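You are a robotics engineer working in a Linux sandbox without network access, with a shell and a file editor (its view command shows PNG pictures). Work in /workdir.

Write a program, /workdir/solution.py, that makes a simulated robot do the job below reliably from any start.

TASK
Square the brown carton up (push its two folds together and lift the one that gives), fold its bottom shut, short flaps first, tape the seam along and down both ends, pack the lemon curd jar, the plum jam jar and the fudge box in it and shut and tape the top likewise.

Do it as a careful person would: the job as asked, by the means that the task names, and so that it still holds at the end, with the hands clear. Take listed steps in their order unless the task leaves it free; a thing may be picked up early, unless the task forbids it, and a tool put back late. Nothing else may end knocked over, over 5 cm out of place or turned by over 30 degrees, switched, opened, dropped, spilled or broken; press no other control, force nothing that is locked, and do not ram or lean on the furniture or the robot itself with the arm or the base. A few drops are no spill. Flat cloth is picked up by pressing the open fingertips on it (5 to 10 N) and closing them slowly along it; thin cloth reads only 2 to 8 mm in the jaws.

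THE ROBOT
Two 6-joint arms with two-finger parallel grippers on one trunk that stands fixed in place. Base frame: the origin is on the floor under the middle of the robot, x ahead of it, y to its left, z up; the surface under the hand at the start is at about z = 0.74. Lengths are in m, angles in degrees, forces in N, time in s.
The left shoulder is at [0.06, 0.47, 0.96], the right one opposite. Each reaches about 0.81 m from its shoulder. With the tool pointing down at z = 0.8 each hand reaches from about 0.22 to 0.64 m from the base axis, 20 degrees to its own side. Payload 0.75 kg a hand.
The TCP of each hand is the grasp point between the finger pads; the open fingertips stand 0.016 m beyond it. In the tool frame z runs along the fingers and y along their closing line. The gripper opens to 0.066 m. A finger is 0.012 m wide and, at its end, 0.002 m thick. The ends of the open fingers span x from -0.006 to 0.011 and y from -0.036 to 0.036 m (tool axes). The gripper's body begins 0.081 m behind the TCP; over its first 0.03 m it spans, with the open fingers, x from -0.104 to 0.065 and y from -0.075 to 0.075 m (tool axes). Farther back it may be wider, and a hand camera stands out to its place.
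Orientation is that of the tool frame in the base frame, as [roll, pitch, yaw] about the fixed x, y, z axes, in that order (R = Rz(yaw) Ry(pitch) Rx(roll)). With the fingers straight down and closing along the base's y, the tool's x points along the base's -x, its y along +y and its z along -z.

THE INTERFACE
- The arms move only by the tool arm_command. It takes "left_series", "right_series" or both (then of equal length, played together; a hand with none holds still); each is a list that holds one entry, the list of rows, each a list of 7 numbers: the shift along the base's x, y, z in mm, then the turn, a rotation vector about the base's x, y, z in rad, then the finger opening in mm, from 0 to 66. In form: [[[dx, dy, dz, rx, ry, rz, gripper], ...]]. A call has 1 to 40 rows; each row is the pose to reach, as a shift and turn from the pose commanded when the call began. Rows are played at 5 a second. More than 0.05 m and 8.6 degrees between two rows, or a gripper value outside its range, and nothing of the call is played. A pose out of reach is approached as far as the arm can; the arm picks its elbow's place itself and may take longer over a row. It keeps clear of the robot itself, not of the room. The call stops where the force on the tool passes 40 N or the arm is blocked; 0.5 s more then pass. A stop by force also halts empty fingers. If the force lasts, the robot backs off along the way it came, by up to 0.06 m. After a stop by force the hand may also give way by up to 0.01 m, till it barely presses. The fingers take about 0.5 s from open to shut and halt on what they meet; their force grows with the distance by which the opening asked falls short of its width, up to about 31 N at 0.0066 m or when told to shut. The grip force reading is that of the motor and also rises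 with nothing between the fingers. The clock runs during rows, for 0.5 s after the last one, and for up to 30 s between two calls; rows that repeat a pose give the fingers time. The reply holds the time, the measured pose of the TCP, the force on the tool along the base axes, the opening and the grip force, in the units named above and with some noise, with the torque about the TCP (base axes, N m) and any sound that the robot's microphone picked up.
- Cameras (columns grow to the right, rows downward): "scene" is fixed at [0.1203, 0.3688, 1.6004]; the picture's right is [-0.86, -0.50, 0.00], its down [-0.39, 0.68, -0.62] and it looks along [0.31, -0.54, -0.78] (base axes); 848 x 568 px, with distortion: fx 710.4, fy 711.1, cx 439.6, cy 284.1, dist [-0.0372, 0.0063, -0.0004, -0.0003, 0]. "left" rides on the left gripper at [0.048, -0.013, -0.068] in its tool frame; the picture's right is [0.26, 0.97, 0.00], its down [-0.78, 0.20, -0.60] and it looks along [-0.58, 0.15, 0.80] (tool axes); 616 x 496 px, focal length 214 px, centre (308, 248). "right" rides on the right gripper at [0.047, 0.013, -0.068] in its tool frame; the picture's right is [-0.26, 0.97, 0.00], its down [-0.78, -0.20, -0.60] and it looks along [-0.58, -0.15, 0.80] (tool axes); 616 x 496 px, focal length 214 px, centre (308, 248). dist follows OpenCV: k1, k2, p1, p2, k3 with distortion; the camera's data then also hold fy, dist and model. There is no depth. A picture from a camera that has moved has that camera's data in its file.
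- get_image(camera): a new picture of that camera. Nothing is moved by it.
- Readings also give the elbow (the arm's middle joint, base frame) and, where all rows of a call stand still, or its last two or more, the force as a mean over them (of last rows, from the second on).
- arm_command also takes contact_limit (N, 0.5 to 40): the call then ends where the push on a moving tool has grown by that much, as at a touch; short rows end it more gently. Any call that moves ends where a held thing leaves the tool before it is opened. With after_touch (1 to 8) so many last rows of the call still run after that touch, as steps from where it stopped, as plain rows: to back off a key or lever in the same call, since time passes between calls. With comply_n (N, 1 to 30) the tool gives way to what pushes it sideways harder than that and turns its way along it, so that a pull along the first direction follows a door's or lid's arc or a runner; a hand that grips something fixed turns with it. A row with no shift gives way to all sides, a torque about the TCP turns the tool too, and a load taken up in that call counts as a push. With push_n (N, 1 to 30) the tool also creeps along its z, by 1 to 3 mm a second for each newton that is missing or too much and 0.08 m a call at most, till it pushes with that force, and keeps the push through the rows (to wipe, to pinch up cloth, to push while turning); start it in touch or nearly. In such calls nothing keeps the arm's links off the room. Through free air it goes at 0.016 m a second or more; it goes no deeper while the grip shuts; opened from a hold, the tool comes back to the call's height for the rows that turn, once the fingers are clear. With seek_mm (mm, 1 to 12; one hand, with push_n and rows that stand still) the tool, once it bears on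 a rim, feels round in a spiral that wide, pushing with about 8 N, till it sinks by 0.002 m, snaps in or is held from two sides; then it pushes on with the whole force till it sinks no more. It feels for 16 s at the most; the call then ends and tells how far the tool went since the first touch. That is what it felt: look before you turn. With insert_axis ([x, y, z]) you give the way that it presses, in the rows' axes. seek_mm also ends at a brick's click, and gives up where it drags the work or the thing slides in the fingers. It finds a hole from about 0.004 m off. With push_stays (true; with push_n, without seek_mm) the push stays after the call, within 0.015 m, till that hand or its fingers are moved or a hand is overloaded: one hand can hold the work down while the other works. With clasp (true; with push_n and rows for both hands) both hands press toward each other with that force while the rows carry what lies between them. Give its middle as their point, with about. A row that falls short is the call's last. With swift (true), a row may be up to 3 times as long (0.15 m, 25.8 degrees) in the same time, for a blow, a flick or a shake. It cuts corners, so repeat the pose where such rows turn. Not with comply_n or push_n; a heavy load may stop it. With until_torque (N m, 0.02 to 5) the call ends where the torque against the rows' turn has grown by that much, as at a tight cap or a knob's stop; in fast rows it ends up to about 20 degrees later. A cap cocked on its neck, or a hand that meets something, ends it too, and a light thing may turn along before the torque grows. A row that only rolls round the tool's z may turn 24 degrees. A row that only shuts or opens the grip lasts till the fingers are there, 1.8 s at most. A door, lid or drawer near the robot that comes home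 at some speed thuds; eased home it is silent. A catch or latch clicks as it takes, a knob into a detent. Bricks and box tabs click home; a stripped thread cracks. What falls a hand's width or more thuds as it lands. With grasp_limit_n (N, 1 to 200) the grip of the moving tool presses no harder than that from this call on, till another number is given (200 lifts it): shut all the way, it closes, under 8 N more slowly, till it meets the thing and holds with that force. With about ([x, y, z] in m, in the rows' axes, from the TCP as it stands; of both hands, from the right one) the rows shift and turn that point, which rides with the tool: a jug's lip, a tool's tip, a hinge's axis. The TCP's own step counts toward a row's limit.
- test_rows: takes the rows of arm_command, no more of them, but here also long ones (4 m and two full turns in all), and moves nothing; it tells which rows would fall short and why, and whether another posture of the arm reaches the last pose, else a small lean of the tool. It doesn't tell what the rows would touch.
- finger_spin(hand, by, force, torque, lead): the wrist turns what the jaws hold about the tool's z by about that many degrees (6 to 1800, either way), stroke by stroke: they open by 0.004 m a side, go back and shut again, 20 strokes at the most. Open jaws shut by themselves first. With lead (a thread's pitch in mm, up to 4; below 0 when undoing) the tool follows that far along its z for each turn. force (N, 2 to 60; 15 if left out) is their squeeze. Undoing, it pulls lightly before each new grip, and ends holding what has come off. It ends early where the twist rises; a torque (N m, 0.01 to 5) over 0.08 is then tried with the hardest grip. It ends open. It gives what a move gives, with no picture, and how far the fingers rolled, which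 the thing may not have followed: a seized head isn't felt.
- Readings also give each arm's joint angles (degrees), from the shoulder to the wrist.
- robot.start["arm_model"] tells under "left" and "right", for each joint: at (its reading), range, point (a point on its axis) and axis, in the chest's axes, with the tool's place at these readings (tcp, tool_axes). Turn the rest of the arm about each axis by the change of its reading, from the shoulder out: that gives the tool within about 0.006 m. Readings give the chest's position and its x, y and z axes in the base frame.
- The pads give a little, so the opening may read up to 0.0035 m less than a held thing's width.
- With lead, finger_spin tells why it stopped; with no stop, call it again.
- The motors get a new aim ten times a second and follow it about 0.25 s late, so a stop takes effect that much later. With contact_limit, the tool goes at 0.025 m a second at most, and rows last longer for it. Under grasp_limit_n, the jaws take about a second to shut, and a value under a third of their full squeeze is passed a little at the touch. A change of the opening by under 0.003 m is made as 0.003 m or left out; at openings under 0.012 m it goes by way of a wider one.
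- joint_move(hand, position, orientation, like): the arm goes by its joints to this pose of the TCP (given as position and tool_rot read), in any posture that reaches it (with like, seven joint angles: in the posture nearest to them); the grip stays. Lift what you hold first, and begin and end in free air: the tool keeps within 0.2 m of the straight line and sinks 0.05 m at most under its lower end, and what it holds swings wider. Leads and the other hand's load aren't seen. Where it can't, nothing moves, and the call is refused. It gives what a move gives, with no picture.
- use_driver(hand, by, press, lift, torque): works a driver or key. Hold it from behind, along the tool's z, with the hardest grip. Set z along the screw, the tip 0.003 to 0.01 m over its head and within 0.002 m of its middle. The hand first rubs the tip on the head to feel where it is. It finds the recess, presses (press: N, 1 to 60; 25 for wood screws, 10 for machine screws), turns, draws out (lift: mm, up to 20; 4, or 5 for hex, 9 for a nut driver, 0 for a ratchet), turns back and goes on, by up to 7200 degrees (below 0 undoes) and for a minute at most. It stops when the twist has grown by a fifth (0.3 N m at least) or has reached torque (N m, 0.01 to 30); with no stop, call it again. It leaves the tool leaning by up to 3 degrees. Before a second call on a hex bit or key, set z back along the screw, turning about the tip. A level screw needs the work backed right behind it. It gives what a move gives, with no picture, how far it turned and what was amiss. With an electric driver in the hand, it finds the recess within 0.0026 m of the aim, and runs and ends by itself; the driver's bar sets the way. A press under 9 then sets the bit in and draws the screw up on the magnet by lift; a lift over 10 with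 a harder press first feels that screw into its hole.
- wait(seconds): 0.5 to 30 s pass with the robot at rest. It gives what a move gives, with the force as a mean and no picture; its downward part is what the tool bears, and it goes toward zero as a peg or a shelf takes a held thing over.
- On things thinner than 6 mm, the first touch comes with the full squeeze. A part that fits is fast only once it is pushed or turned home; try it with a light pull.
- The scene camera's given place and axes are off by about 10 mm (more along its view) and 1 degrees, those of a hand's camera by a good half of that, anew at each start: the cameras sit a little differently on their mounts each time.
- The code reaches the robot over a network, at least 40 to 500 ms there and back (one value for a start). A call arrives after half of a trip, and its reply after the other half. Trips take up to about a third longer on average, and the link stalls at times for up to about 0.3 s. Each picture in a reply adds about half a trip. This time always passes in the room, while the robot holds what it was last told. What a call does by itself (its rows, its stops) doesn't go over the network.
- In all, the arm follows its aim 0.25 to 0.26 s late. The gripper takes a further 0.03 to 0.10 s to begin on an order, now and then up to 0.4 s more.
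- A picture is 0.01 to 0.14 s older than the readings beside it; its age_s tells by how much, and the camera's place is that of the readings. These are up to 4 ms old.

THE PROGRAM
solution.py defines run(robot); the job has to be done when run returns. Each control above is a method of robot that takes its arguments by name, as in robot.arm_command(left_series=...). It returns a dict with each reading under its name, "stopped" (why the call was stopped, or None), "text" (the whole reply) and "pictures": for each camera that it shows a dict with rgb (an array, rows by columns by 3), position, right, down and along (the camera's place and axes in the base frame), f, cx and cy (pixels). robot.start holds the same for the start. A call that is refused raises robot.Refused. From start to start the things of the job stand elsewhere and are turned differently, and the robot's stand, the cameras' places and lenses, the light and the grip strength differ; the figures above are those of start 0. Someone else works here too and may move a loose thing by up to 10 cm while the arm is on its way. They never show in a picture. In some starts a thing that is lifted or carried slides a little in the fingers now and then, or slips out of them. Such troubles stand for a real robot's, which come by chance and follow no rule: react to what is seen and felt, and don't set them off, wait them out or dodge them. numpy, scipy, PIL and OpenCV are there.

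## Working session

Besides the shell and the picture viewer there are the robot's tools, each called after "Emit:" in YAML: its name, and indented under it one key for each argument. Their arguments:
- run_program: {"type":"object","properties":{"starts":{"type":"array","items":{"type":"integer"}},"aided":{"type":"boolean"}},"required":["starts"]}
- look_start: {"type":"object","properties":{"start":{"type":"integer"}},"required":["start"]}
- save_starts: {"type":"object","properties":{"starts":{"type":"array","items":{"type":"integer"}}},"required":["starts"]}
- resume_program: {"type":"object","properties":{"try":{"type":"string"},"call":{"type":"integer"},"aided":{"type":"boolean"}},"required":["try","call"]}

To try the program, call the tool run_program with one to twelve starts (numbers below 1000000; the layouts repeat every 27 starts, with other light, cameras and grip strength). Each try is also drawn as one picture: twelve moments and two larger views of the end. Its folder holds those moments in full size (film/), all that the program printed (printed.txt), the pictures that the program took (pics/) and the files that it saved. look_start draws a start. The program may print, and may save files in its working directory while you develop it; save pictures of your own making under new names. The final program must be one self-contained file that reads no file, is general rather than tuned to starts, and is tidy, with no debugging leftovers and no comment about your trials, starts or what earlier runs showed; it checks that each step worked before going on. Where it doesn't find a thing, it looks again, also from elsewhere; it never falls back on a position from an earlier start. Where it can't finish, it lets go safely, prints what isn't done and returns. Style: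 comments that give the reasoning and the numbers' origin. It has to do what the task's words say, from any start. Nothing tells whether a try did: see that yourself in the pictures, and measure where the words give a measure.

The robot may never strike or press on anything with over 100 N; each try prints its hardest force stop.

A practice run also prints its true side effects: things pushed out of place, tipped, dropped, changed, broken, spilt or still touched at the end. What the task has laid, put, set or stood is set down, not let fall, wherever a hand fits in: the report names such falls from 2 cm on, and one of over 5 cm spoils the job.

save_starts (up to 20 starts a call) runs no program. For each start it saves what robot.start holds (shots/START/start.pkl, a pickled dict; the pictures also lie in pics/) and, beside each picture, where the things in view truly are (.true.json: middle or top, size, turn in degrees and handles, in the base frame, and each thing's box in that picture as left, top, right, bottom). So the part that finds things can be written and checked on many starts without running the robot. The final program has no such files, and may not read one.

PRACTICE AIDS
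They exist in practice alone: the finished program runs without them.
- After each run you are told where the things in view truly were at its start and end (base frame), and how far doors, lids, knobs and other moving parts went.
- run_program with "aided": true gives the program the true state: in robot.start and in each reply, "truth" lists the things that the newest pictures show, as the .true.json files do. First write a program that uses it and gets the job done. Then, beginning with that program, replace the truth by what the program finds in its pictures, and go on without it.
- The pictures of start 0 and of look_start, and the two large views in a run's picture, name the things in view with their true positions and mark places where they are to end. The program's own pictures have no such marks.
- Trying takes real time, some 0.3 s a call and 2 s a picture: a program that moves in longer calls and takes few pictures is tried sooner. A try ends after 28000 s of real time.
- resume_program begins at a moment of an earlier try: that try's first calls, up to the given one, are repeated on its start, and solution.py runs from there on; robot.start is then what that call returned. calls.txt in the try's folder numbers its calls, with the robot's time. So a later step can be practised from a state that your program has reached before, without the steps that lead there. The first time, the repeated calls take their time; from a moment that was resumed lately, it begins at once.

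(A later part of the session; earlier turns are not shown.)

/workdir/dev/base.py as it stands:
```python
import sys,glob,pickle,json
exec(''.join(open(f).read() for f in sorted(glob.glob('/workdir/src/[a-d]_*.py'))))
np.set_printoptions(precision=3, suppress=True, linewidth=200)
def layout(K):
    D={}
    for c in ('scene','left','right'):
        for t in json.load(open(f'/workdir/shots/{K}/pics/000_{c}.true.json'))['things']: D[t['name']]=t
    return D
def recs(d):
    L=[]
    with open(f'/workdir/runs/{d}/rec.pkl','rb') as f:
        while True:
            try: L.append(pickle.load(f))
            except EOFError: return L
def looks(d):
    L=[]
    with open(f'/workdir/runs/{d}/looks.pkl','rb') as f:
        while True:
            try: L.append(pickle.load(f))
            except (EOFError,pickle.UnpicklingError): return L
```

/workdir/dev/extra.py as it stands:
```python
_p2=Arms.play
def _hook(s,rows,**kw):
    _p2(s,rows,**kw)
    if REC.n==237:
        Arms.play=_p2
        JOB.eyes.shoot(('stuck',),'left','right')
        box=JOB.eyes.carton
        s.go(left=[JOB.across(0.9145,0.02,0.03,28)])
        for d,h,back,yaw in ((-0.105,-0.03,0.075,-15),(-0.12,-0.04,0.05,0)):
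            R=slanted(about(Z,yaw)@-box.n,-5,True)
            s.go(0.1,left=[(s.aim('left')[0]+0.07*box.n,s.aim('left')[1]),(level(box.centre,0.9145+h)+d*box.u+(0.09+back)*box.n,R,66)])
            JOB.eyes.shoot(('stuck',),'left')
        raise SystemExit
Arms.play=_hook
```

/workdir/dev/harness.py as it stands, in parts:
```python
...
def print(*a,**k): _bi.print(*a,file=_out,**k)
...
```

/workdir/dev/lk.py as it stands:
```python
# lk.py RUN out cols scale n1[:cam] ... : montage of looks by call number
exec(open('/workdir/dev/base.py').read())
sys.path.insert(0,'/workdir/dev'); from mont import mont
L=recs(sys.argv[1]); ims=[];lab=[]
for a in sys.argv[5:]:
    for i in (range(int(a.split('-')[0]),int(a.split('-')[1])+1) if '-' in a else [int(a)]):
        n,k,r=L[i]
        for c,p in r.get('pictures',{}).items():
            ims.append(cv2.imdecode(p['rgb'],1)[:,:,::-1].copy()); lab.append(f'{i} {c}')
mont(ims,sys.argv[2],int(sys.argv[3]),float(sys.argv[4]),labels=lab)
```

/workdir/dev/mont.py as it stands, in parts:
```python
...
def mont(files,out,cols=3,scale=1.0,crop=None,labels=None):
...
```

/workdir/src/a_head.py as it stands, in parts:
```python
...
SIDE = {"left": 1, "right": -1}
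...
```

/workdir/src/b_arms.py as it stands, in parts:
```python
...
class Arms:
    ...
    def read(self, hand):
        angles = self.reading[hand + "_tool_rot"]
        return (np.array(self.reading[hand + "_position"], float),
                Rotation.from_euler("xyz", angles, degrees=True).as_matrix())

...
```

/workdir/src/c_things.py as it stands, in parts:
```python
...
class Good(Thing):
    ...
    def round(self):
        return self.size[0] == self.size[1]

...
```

View /workdir/v/a.png

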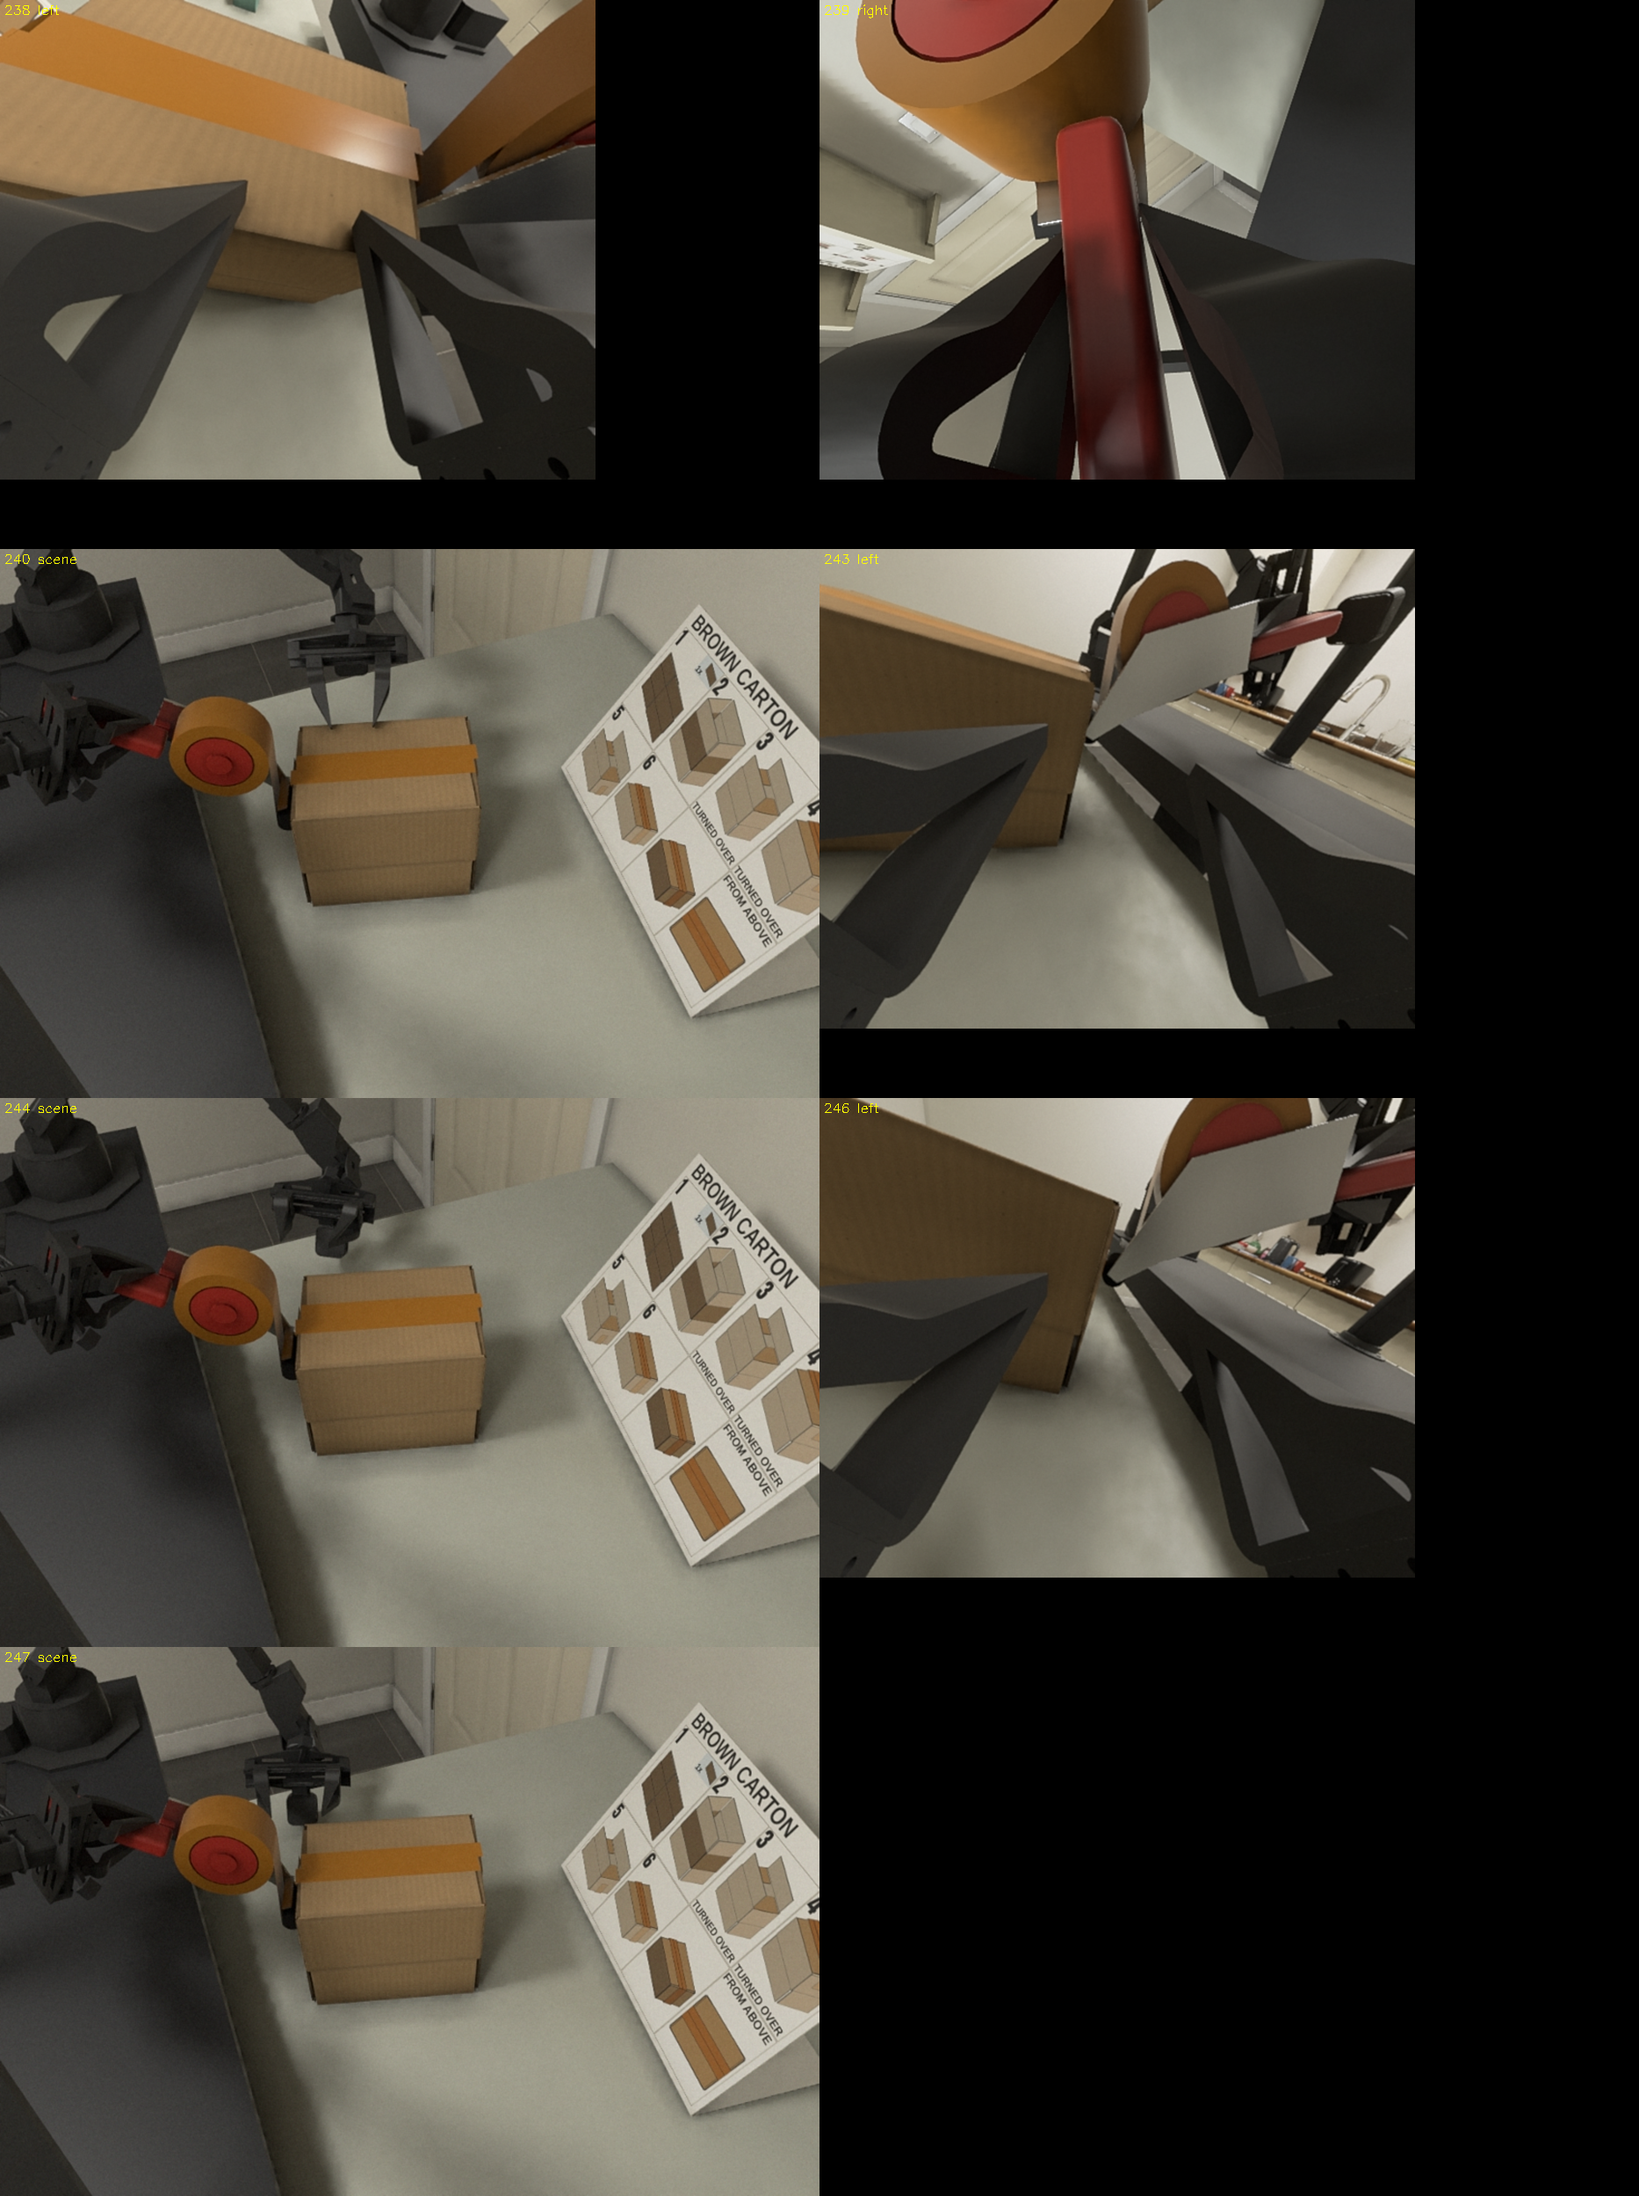

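```bash
cd /workdir && python3 dev/lk.py 070_start4 v/a.png 3 0.62 251-253 256-258 262 264 268-270 274 276 281-283 455-457
```

```text
(no output)
```

View /workdir/v/a.png

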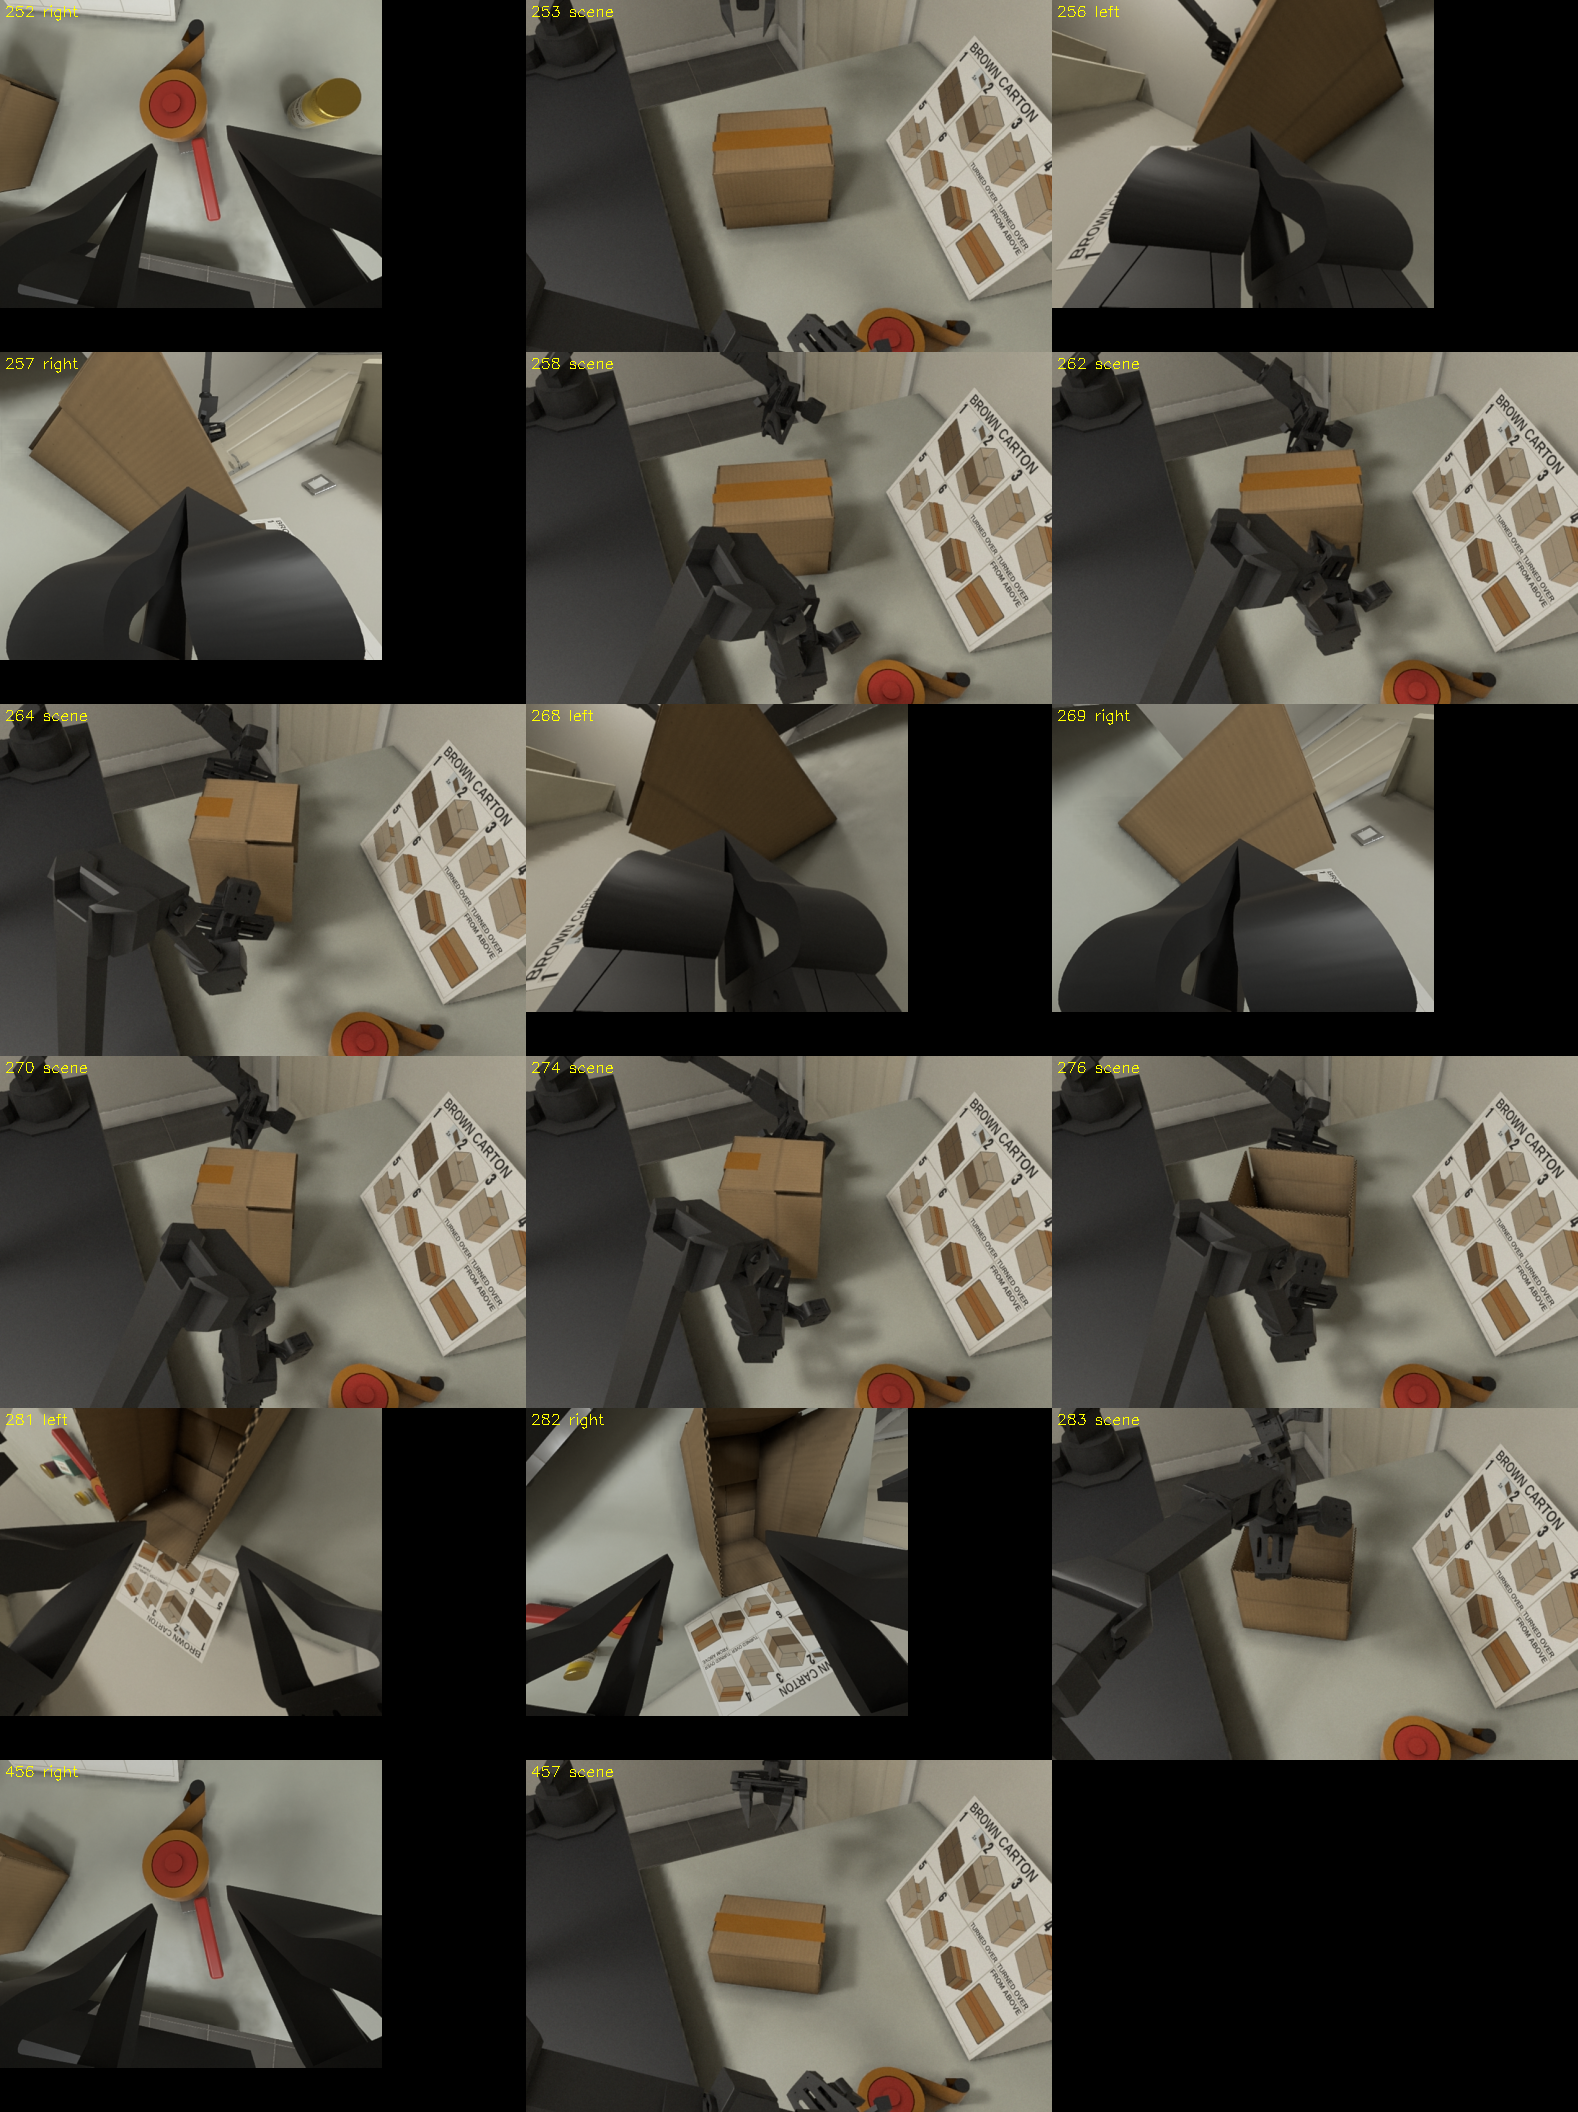

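```bash
cd /workdir && ls shots | tr '\n' ' ' && python3 - <<'E'
import sys; sys.path.insert(0,'dev'); from mont import mont
import glob
ks=sorted(int(d.split('/')[-1]) for d in glob.glob('shots/*'))
mont([f'shots/{k}/pics/000_scene.png' for k in ks[:30]],'v/a.png',5,0.37,labels=[str(k) for k in ks[:30]])
E
```

```text
0 1 10 11 12 13 14 15 16 17 18 19 2 20 21 22 23 24 25 26 3 4 5 6 7 8 9 
```

View /workdir/v/a.png

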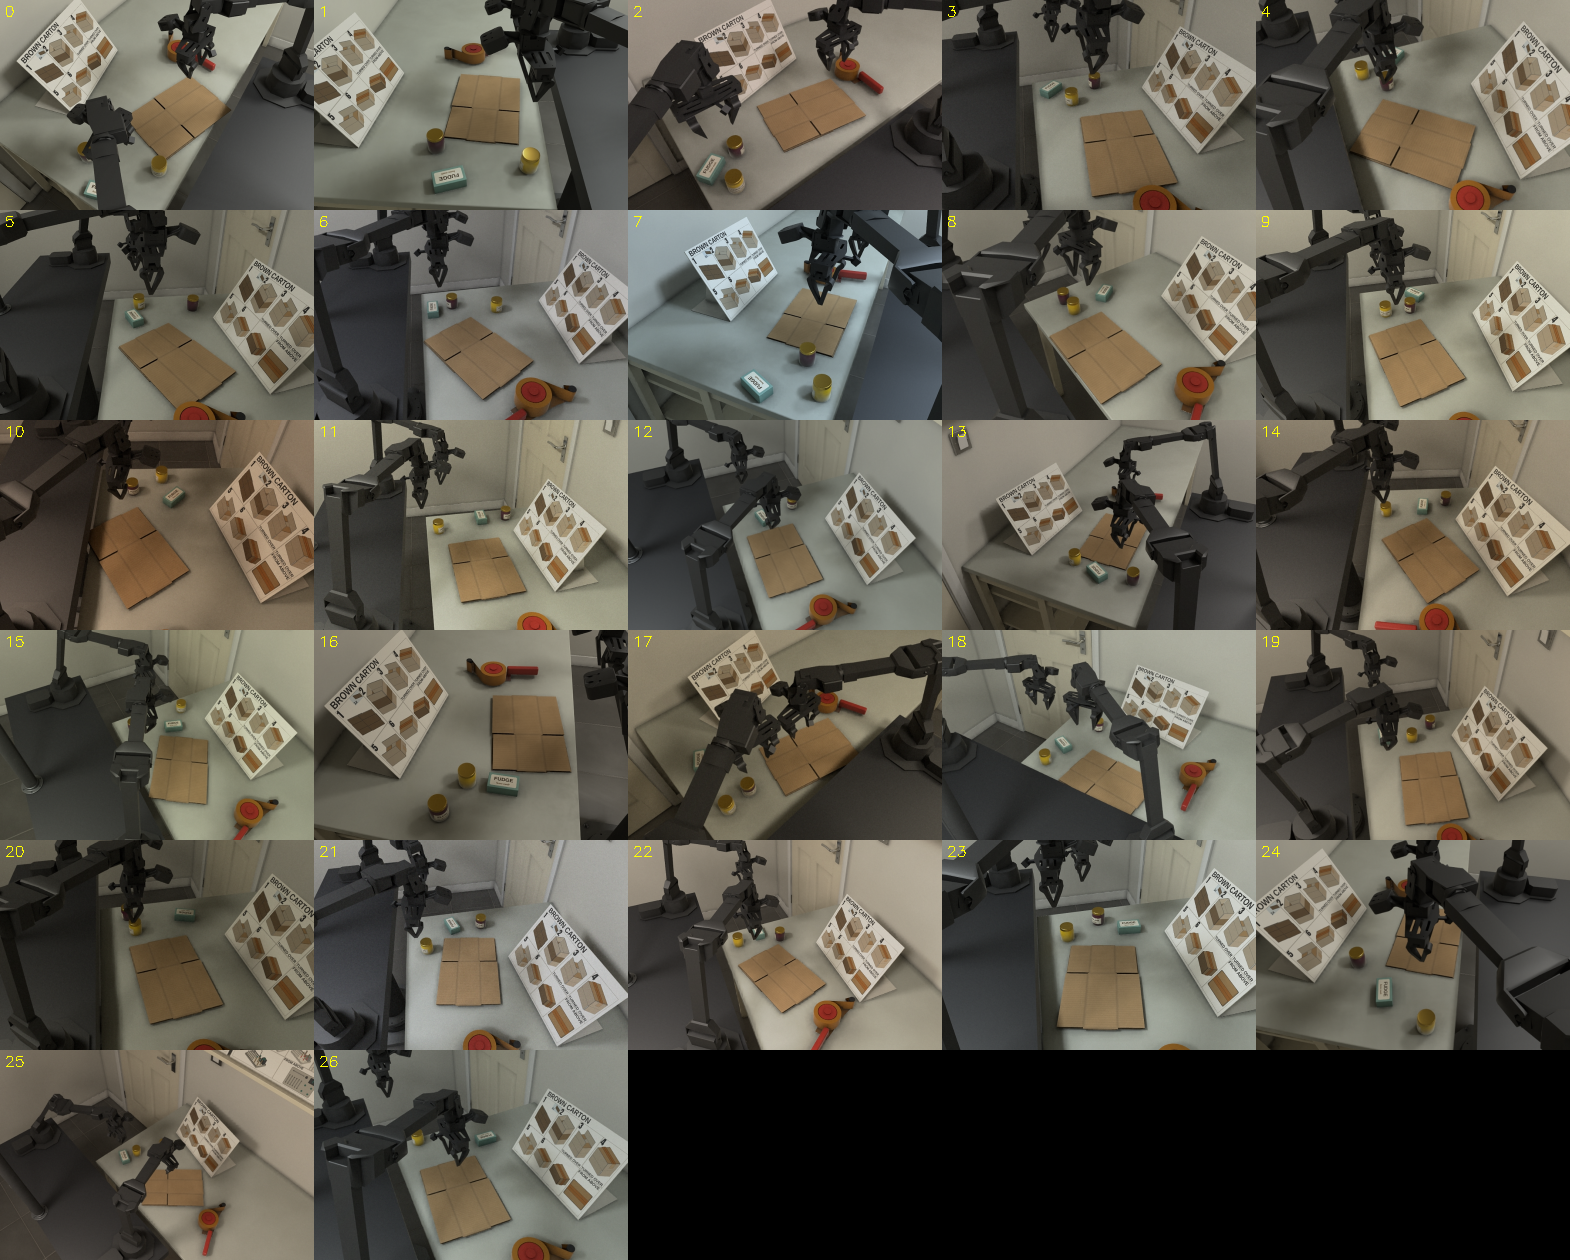

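```bash
cd /workdir && rm dev/extra.py && ls runs/*/looks.pkl | tr '\n' ' ' | sed 's/runs\///g; s/\/looks.pkl//g'; cat > dev/c1.py <<'E'
exec(open('/workdir/dev/base.py').read())
sys.path.insert(0,'/workdir/dev'); from mont import mont
ims=[];lab=[]
for k in range(12):
    l=looks(f'054_start{k}')[0]
    for c in ('left','right'):
        p=l['pics'][c]; im=cv2.imdecode(p['rgb'],1)
        if k in (0,2,7,10,8,5): ims.append(im[:,:,::-1].copy()); lab.append(f'{k} {c}')
mont(ims,'v/a.png',4,0.64,labels=lab)
print({k:v for k,v in p.items() if k!='rgb'}); print(l['reading'].keys())
E
python3 dev/c1.py
```

```text
054_start0 054_start1 054_start10 054_start11 054_start2 054_start3 054_start4 054_start5 054_start6 054_start7 054_start8 054_start9 055_start11 055_start3 055_start4 055_start8 056_start11 057_start11 058_start11 059_start11 060_start11 061_start11 062_start11 063_start11 064_start11 065_start11 066_start11 067_start11 068_start11 069_start0 069_start11 069_start3 069_start4 070_start0 070_start11 070_start4 070_start7 071_start4 {'position': array([ 0.284, -0.367,  1.184]), 'right': array([0.238, 0.967, 0.092]), 'down': array([ 0.561, -0.214,  0.799]), 'along': array([ 0.793, -0.139, -0.594]), 'f': 213.7, 'cx': 308.0, 'cy': 248.0, 'age_s': 0.022}
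dict_keys(['stopped', 'text', 'time', 'left_position', 'left_tool_rot', 'left_wrist_force', 'left_moment', 'left_gripper_width', 'left_finger_force', 'left_joint angles', 'left_elbow', 'right_position', 'right_tool_rot', 'right_wrist_force', 'right_moment', 'right_gripper_width', 'right_finger_force', 'right_joint angles', 'right_elbow', "left joints allow a turn about the tool's z of", "right joints allow a turn about the tool's z of", 'chest position', 'chest axes'])
```

View /workdir/v/a.png

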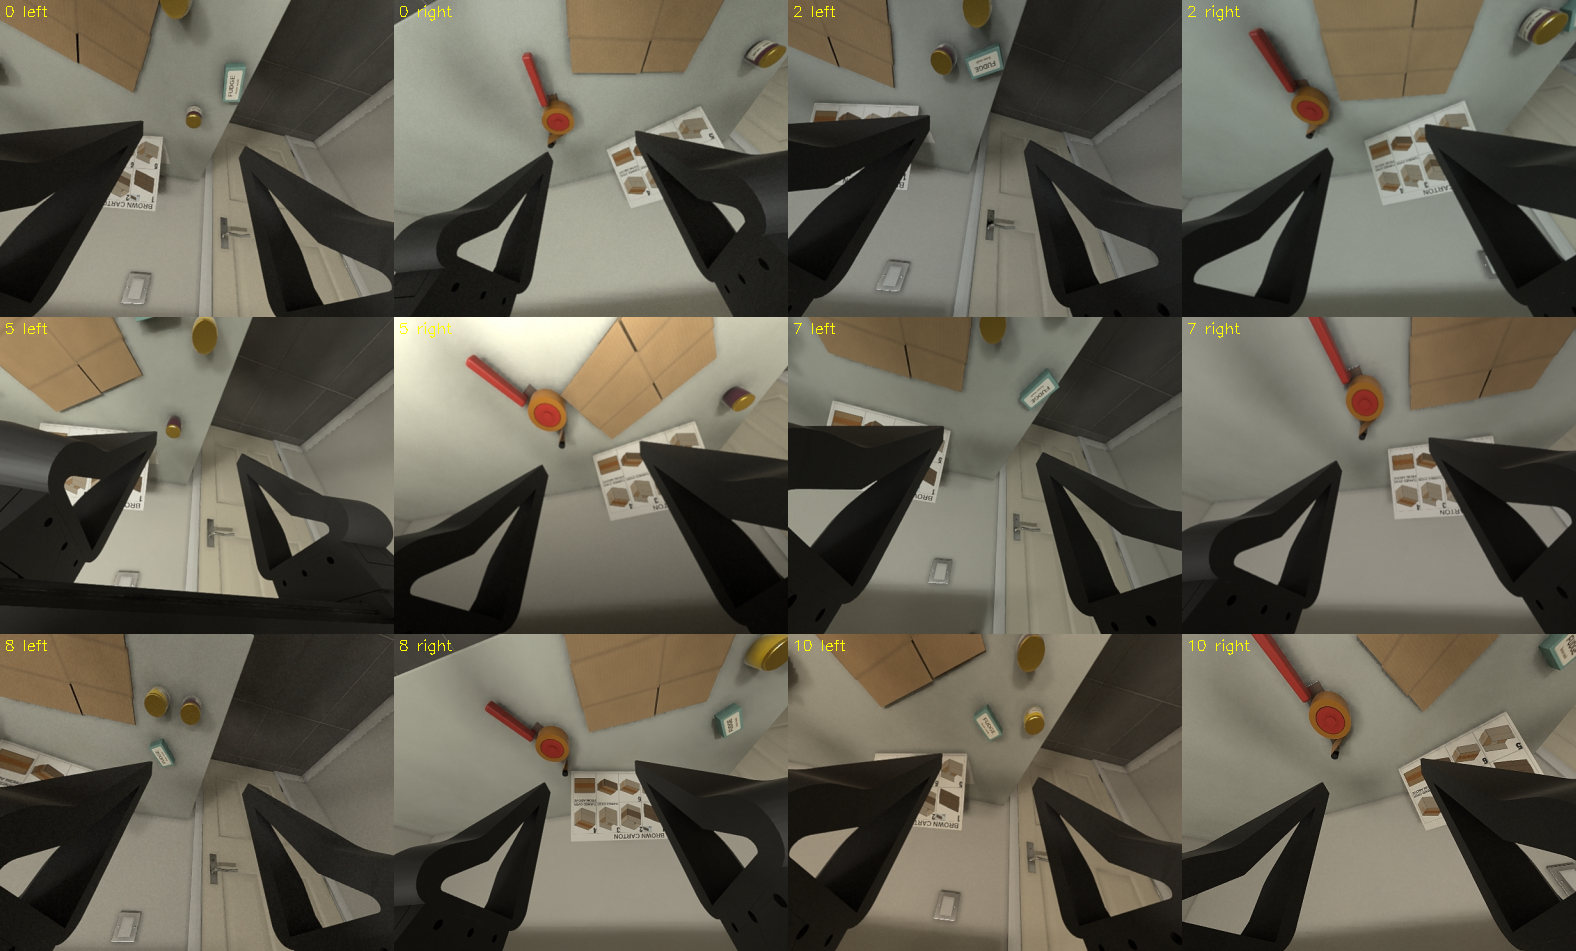

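```bash
cd /workdir && cat > dev/c2.py <<'E'
exec(open('/workdir/dev/base.py').read())
sys.path.insert(0,'/workdir/dev'); from mont import mont
ims=[];lab=[]
for k in range(27):
    s=pickle.load(open(f'shots/{k}/start.pkl','rb')); o=f'{k} '
    for h in SIDE:
        c=s['pictures'][h]; p=np.array(s[h+'_position']); R=Rotation.from_euler('xyz',s[h+'_tool_rot'],degrees=True).as_matrix()
        C=np.column_stack([c['right'],c['down'],c['along']]); t=R.T@(c['position']-p); M=R.T@C
        o+=f"{np.round(t*1000,1)} {np.round(Rotation.from_matrix(M).as_euler('xyz',degrees=True),1)} f{c['f']} {c['rgb'].shape[:2]} {'dist' in c}| "
        if k<10:
            im=c['rgb'][:,:,::-1].copy(); im=np.clip(im*1.6,0,255).astype(np.uint8); w=s[h+'_gripper_width']/2; S=3
            im=cv2.resize(im,None,fx=S,fy=S,interpolation=cv2.INTER_CUBIC)
            for sy in (-1,1):
                for P in ((-0.006,sy*w,0.016),(0.006,sy*w,0.016),(0.006,sy*(w+0.002),0.016)):
                    q=(np.array(P)-t)@M; u=(c['cx']+c['f']*q[0]/q[2],c['cy']+c['f']*q[1]/q[2])
                    cv2.circle(im,(int(u[0]*S),int(u[1]*S)),2,(0,0,255),-1)
            ims.append(im[140*S:290*S,180*S:440*S]); lab.append(f'{k} {h}')
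    if k<14: print(o)
mont(ims,'v/a.png',4,0.5,labels=lab)
E
python3 dev/c2.py
```

```text
0 [ 47.2 -13.6 -67.6] [-36.7   0.1  75.2] f213.7 (496, 616) False| [ 47.7  13.3 -68.7] [-36.6  -0.  104.8] f213.7 (496, 616) False| 
1 [ 48.3 -12.  -67.8] [-36.7  -0.1  75.1] f213.7 (496, 616) False| [ 47.   12.3 -68.3] [-36.7  -0.  104.8] f213.7 (496, 616) False| 
2 [ 46.6 -11.9 -67.4] [-36.6  -0.   75.2] f213.7 (496, 616) False| [ 48.   12.3 -68.7] [-36.6  -0.  104.8] f213.7 (496, 616) False| 
3 [ 47.8 -11.8 -67.5] [-36.7   0.   75.2] f213.7 (496, 616) False| [ 47.3  12.  -68.3] [-36.7  -0.  104.9] f213.7 (496, 616) False| 
4 [ 47.3 -13.5 -67.7] [-36.6   0.   75.2] f213.7 (496, 616) False| [ 47.6  13.3 -68.6] [-36.6   0.1 104.9] f213.7 (496, 616) False| 
5 [ 51.7 -13.2 -64.8] [-36.7  -0.   75.1] f213.7 (496, 616) False| [ 47.1  12.2 -68.1] [-36.6  -0.  104.8] f213.7 (496, 616) False| 
6 [ 46.4 -13.1 -67.6] [-36.5   0.   75.2] f213.7 (496, 616) False| [ 48.5  13.1 -68.6] [-36.6   0.  104.8] f213.7 (496, 616) False| 
7 [ 48.  -13.3 -67.7] [-36.6  -0.   75.2] f213.7 (496, 616) False| [ 47.3  13.2 -68.2] [-36.6  -0.1 104.8] f213.7 (496, 616) False| 
8 [ 48.1 -12.9 -67.9] [-36.6  -0.1  75.2] f213.7 (496, 616) False| [ 47.3  12.8 -68.4] [-36.7  -0.1 104.8] f213.7 (496, 616) False| 
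9 [ 47.9 -13.3 -67.5] [-36.7  -0.   75.2] f213.7 (496, 616) False| [ 47.2  13.1 -68.3] [-36.6   0.  104.8] f213.7 (496, 616) False| 
10 [ 47.4 -13.6 -67.7] [-36.7   0.1  75.3] f213.7 (496, 616) False| [ 47.4  12.9 -68.5] [-36.6   0.1 104.8] f213.7 (496, 616) False| 
11 [ 46.3 -12.3 -67.7] [-36.6   0.   75.2] f213.7 (496, 616) False| [ 48.6  12.6 -68.5] [-36.6   0.  104.9] f213.7 (496, 616) False| 
12 [ 48.5 -13.  -67.8] [-36.7  -0.1  75.2] f213.7 (496, 616) False| [ 47.   12.7 -68.4] [-36.7   0.1 104.9] f213.7 (496, 616) False| 
13 [ 47.4 -12.  -67.9] [-36.7   0.   75.1] f213.7 (496, 616) False| [ 47.9  12.  -68.4] [-36.7   0.  104.9] f213.7 (496, 616) False| 
```

View /workdir/v/a.png

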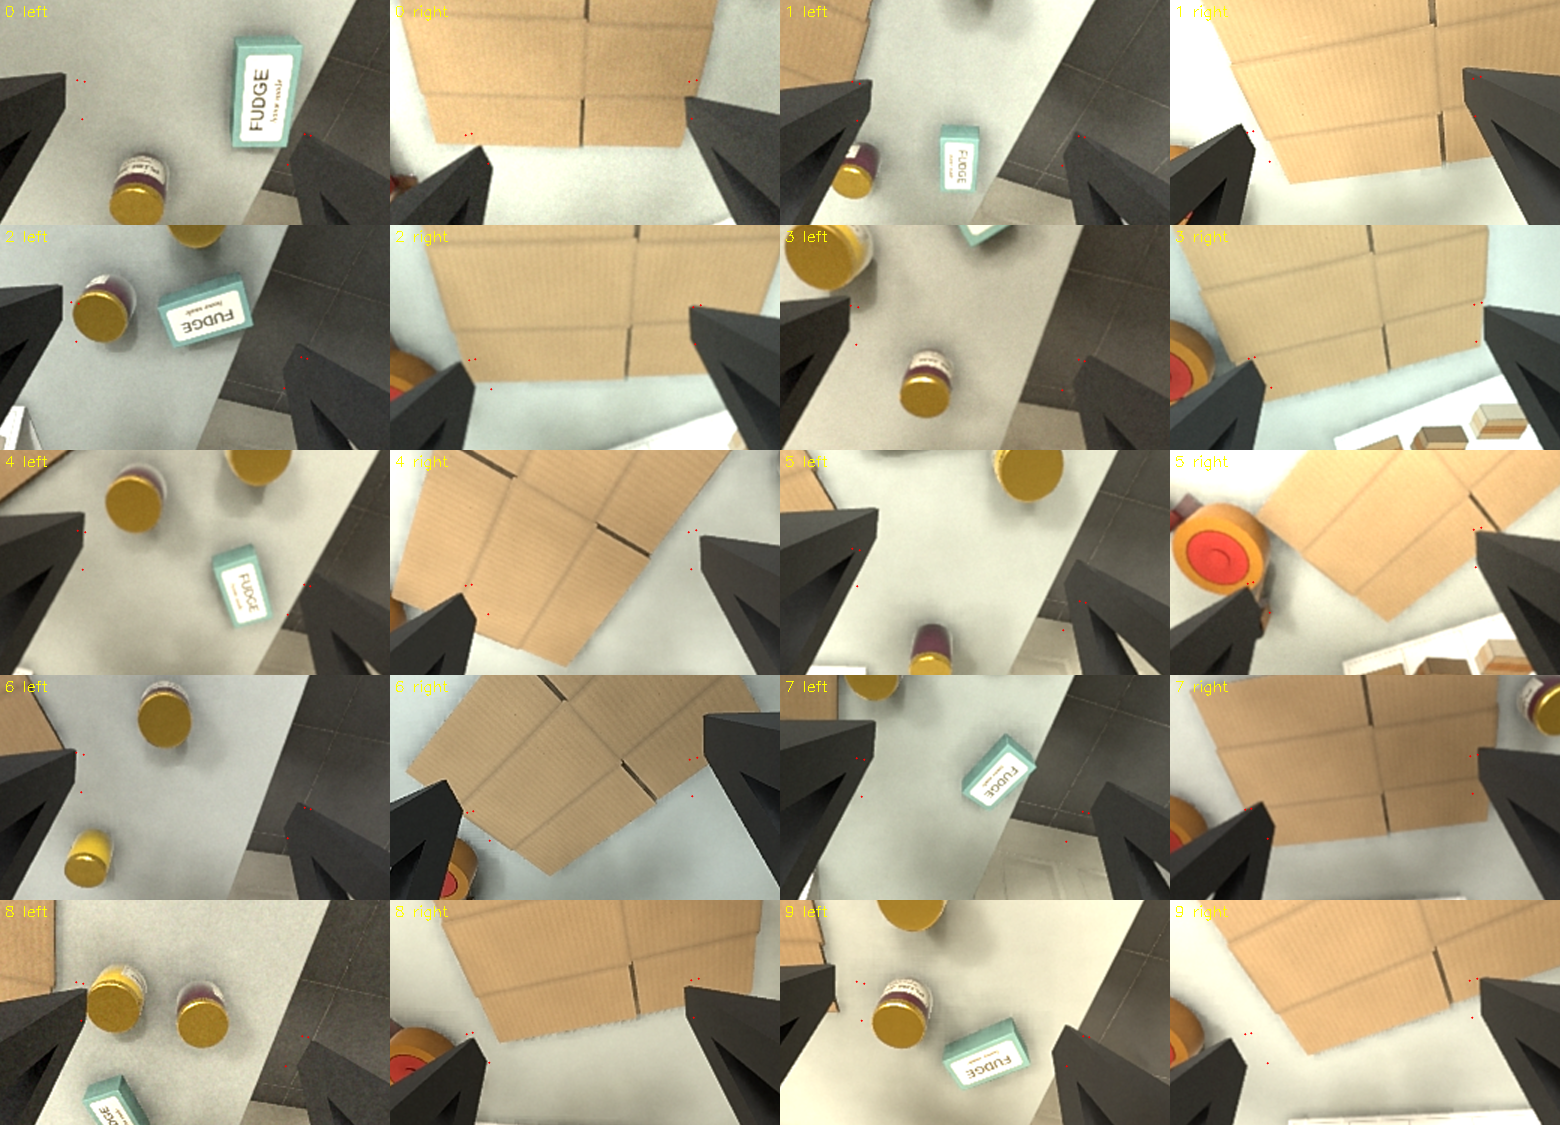

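```bash
cd /workdir && cat > dev/c3.py <<'E'
exec(open('/workdir/dev/base.py').read())
sys.path.insert(0,'/workdir/dev'); from mont import mont
def lc(im):
    L=np.log(cv2.GaussianBlur(im.astype(np.float32),(0,0),0.8)+4); return L[...,0]-L[...,1],L[...,1]-L[...,2],L[...,1]
def white(im):
    a,b,g=lc(im); m=g>np.percentile(g,60); return np.median(a[m]),np.median(b[m]),np.exp(np.median(g[m]))
H=[]
def hist(a,b,g,w):
    m=np.exp(g)>0.12*w[2]
    h,_,_=np.histogram2d((b-w[1])[m],(a-w[0])[m],bins=(400,400),range=((-0.4,1.8),(-0.6,1.6))); return h
ims=[];lab=[]
for name,runs in (('survey',[f'054_start{k}' for k in range(12)]),('070_4',['070_start4']),('070_11',['070_start11']),('070_0,7',['070_start0','070_start7','069_start3'])):
    h=0
    for r in runs:
        L=looks(r); W={c:white(cv2.imdecode(L[0]['pics'][c]['rgb'],1)) for c in SIDE}
        if name!='survey': print(r,np.round(W['left'],2),np.round(W['right'],2))
        for l in L:
            for c in SIDE:
                if c in l['pics']:
                    im=cv2.imdecode(l['pics'][c]['rgb'],1); a,b,g=lc(im); h=h+hist(a,b,g,W[c])
                    if name=='070_4' and c=='right':
                        m=(np.exp(g)>0.5*W[c][2])&(np.hypot(a-W[c][0],b-W[c][1])<0.12); print(np.round([np.median(a[m]),np.median(b[m]),np.exp(np.median(g[m]))],2),end='') if l['n']%4==0 else 0
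    v=np.log1p(h); v=cv2.applyColorMap((255*v/v.max()).astype(np.uint8),cv2.COLORMAP_INFERNO); v=cv2.resize(v,None,fx=1.8,fy=1.8,interpolation=0)
    for t in np.arange(-0.4,1.7,0.2):
        x=int((t+0.6)/2.2*720); y=int((t+0.4)/2.2*720); cv2.line(v,(x,0),(x,720),(70,70,70),1); cv2.line(v,(0,y),(720,y),(70,70,70),1)
        cv2.putText(v,'%.1f'%t,(x,715),0,0.4,(255,255,255)); cv2.putText(v,'%.1f'%t,(690,y),0,0.4,(255,255,255))
    ims.append(v); lab.append(name)
mont(ims,'v/a.png',2,1,labels=lab)
E
python3 dev/c3.py
```

```text
070_start4 [  0.03   0.12 150.99] [  0.     0.08 157.52]
[ -0.01   0.08 151.65][  0.01   0.09 122.4 ][  0.01   0.09 134.34][ -0.     0.09 149.41][ -0.01   0.08 132.27][ -0.01   0.08 156.68][  0.01   0.09 140.5 ][  0.01   0.08 156.75][  0.01   0.08 145.13][ -0.01   0.08 163.38][  0.01   0.08 129.59]070_start11 [  0.01   0.11 174.11] [  0.01   0.11 190.61]
070_start0 [  0.02   0.11 147.96] [ -0.01   0.1  171.61]
070_start7 [  0.     0.1  137.84] [  0.01   0.08 144.09]
069_start3 [  0.05   0.13 145.08] [ -0.08   0.06 173.06]
```

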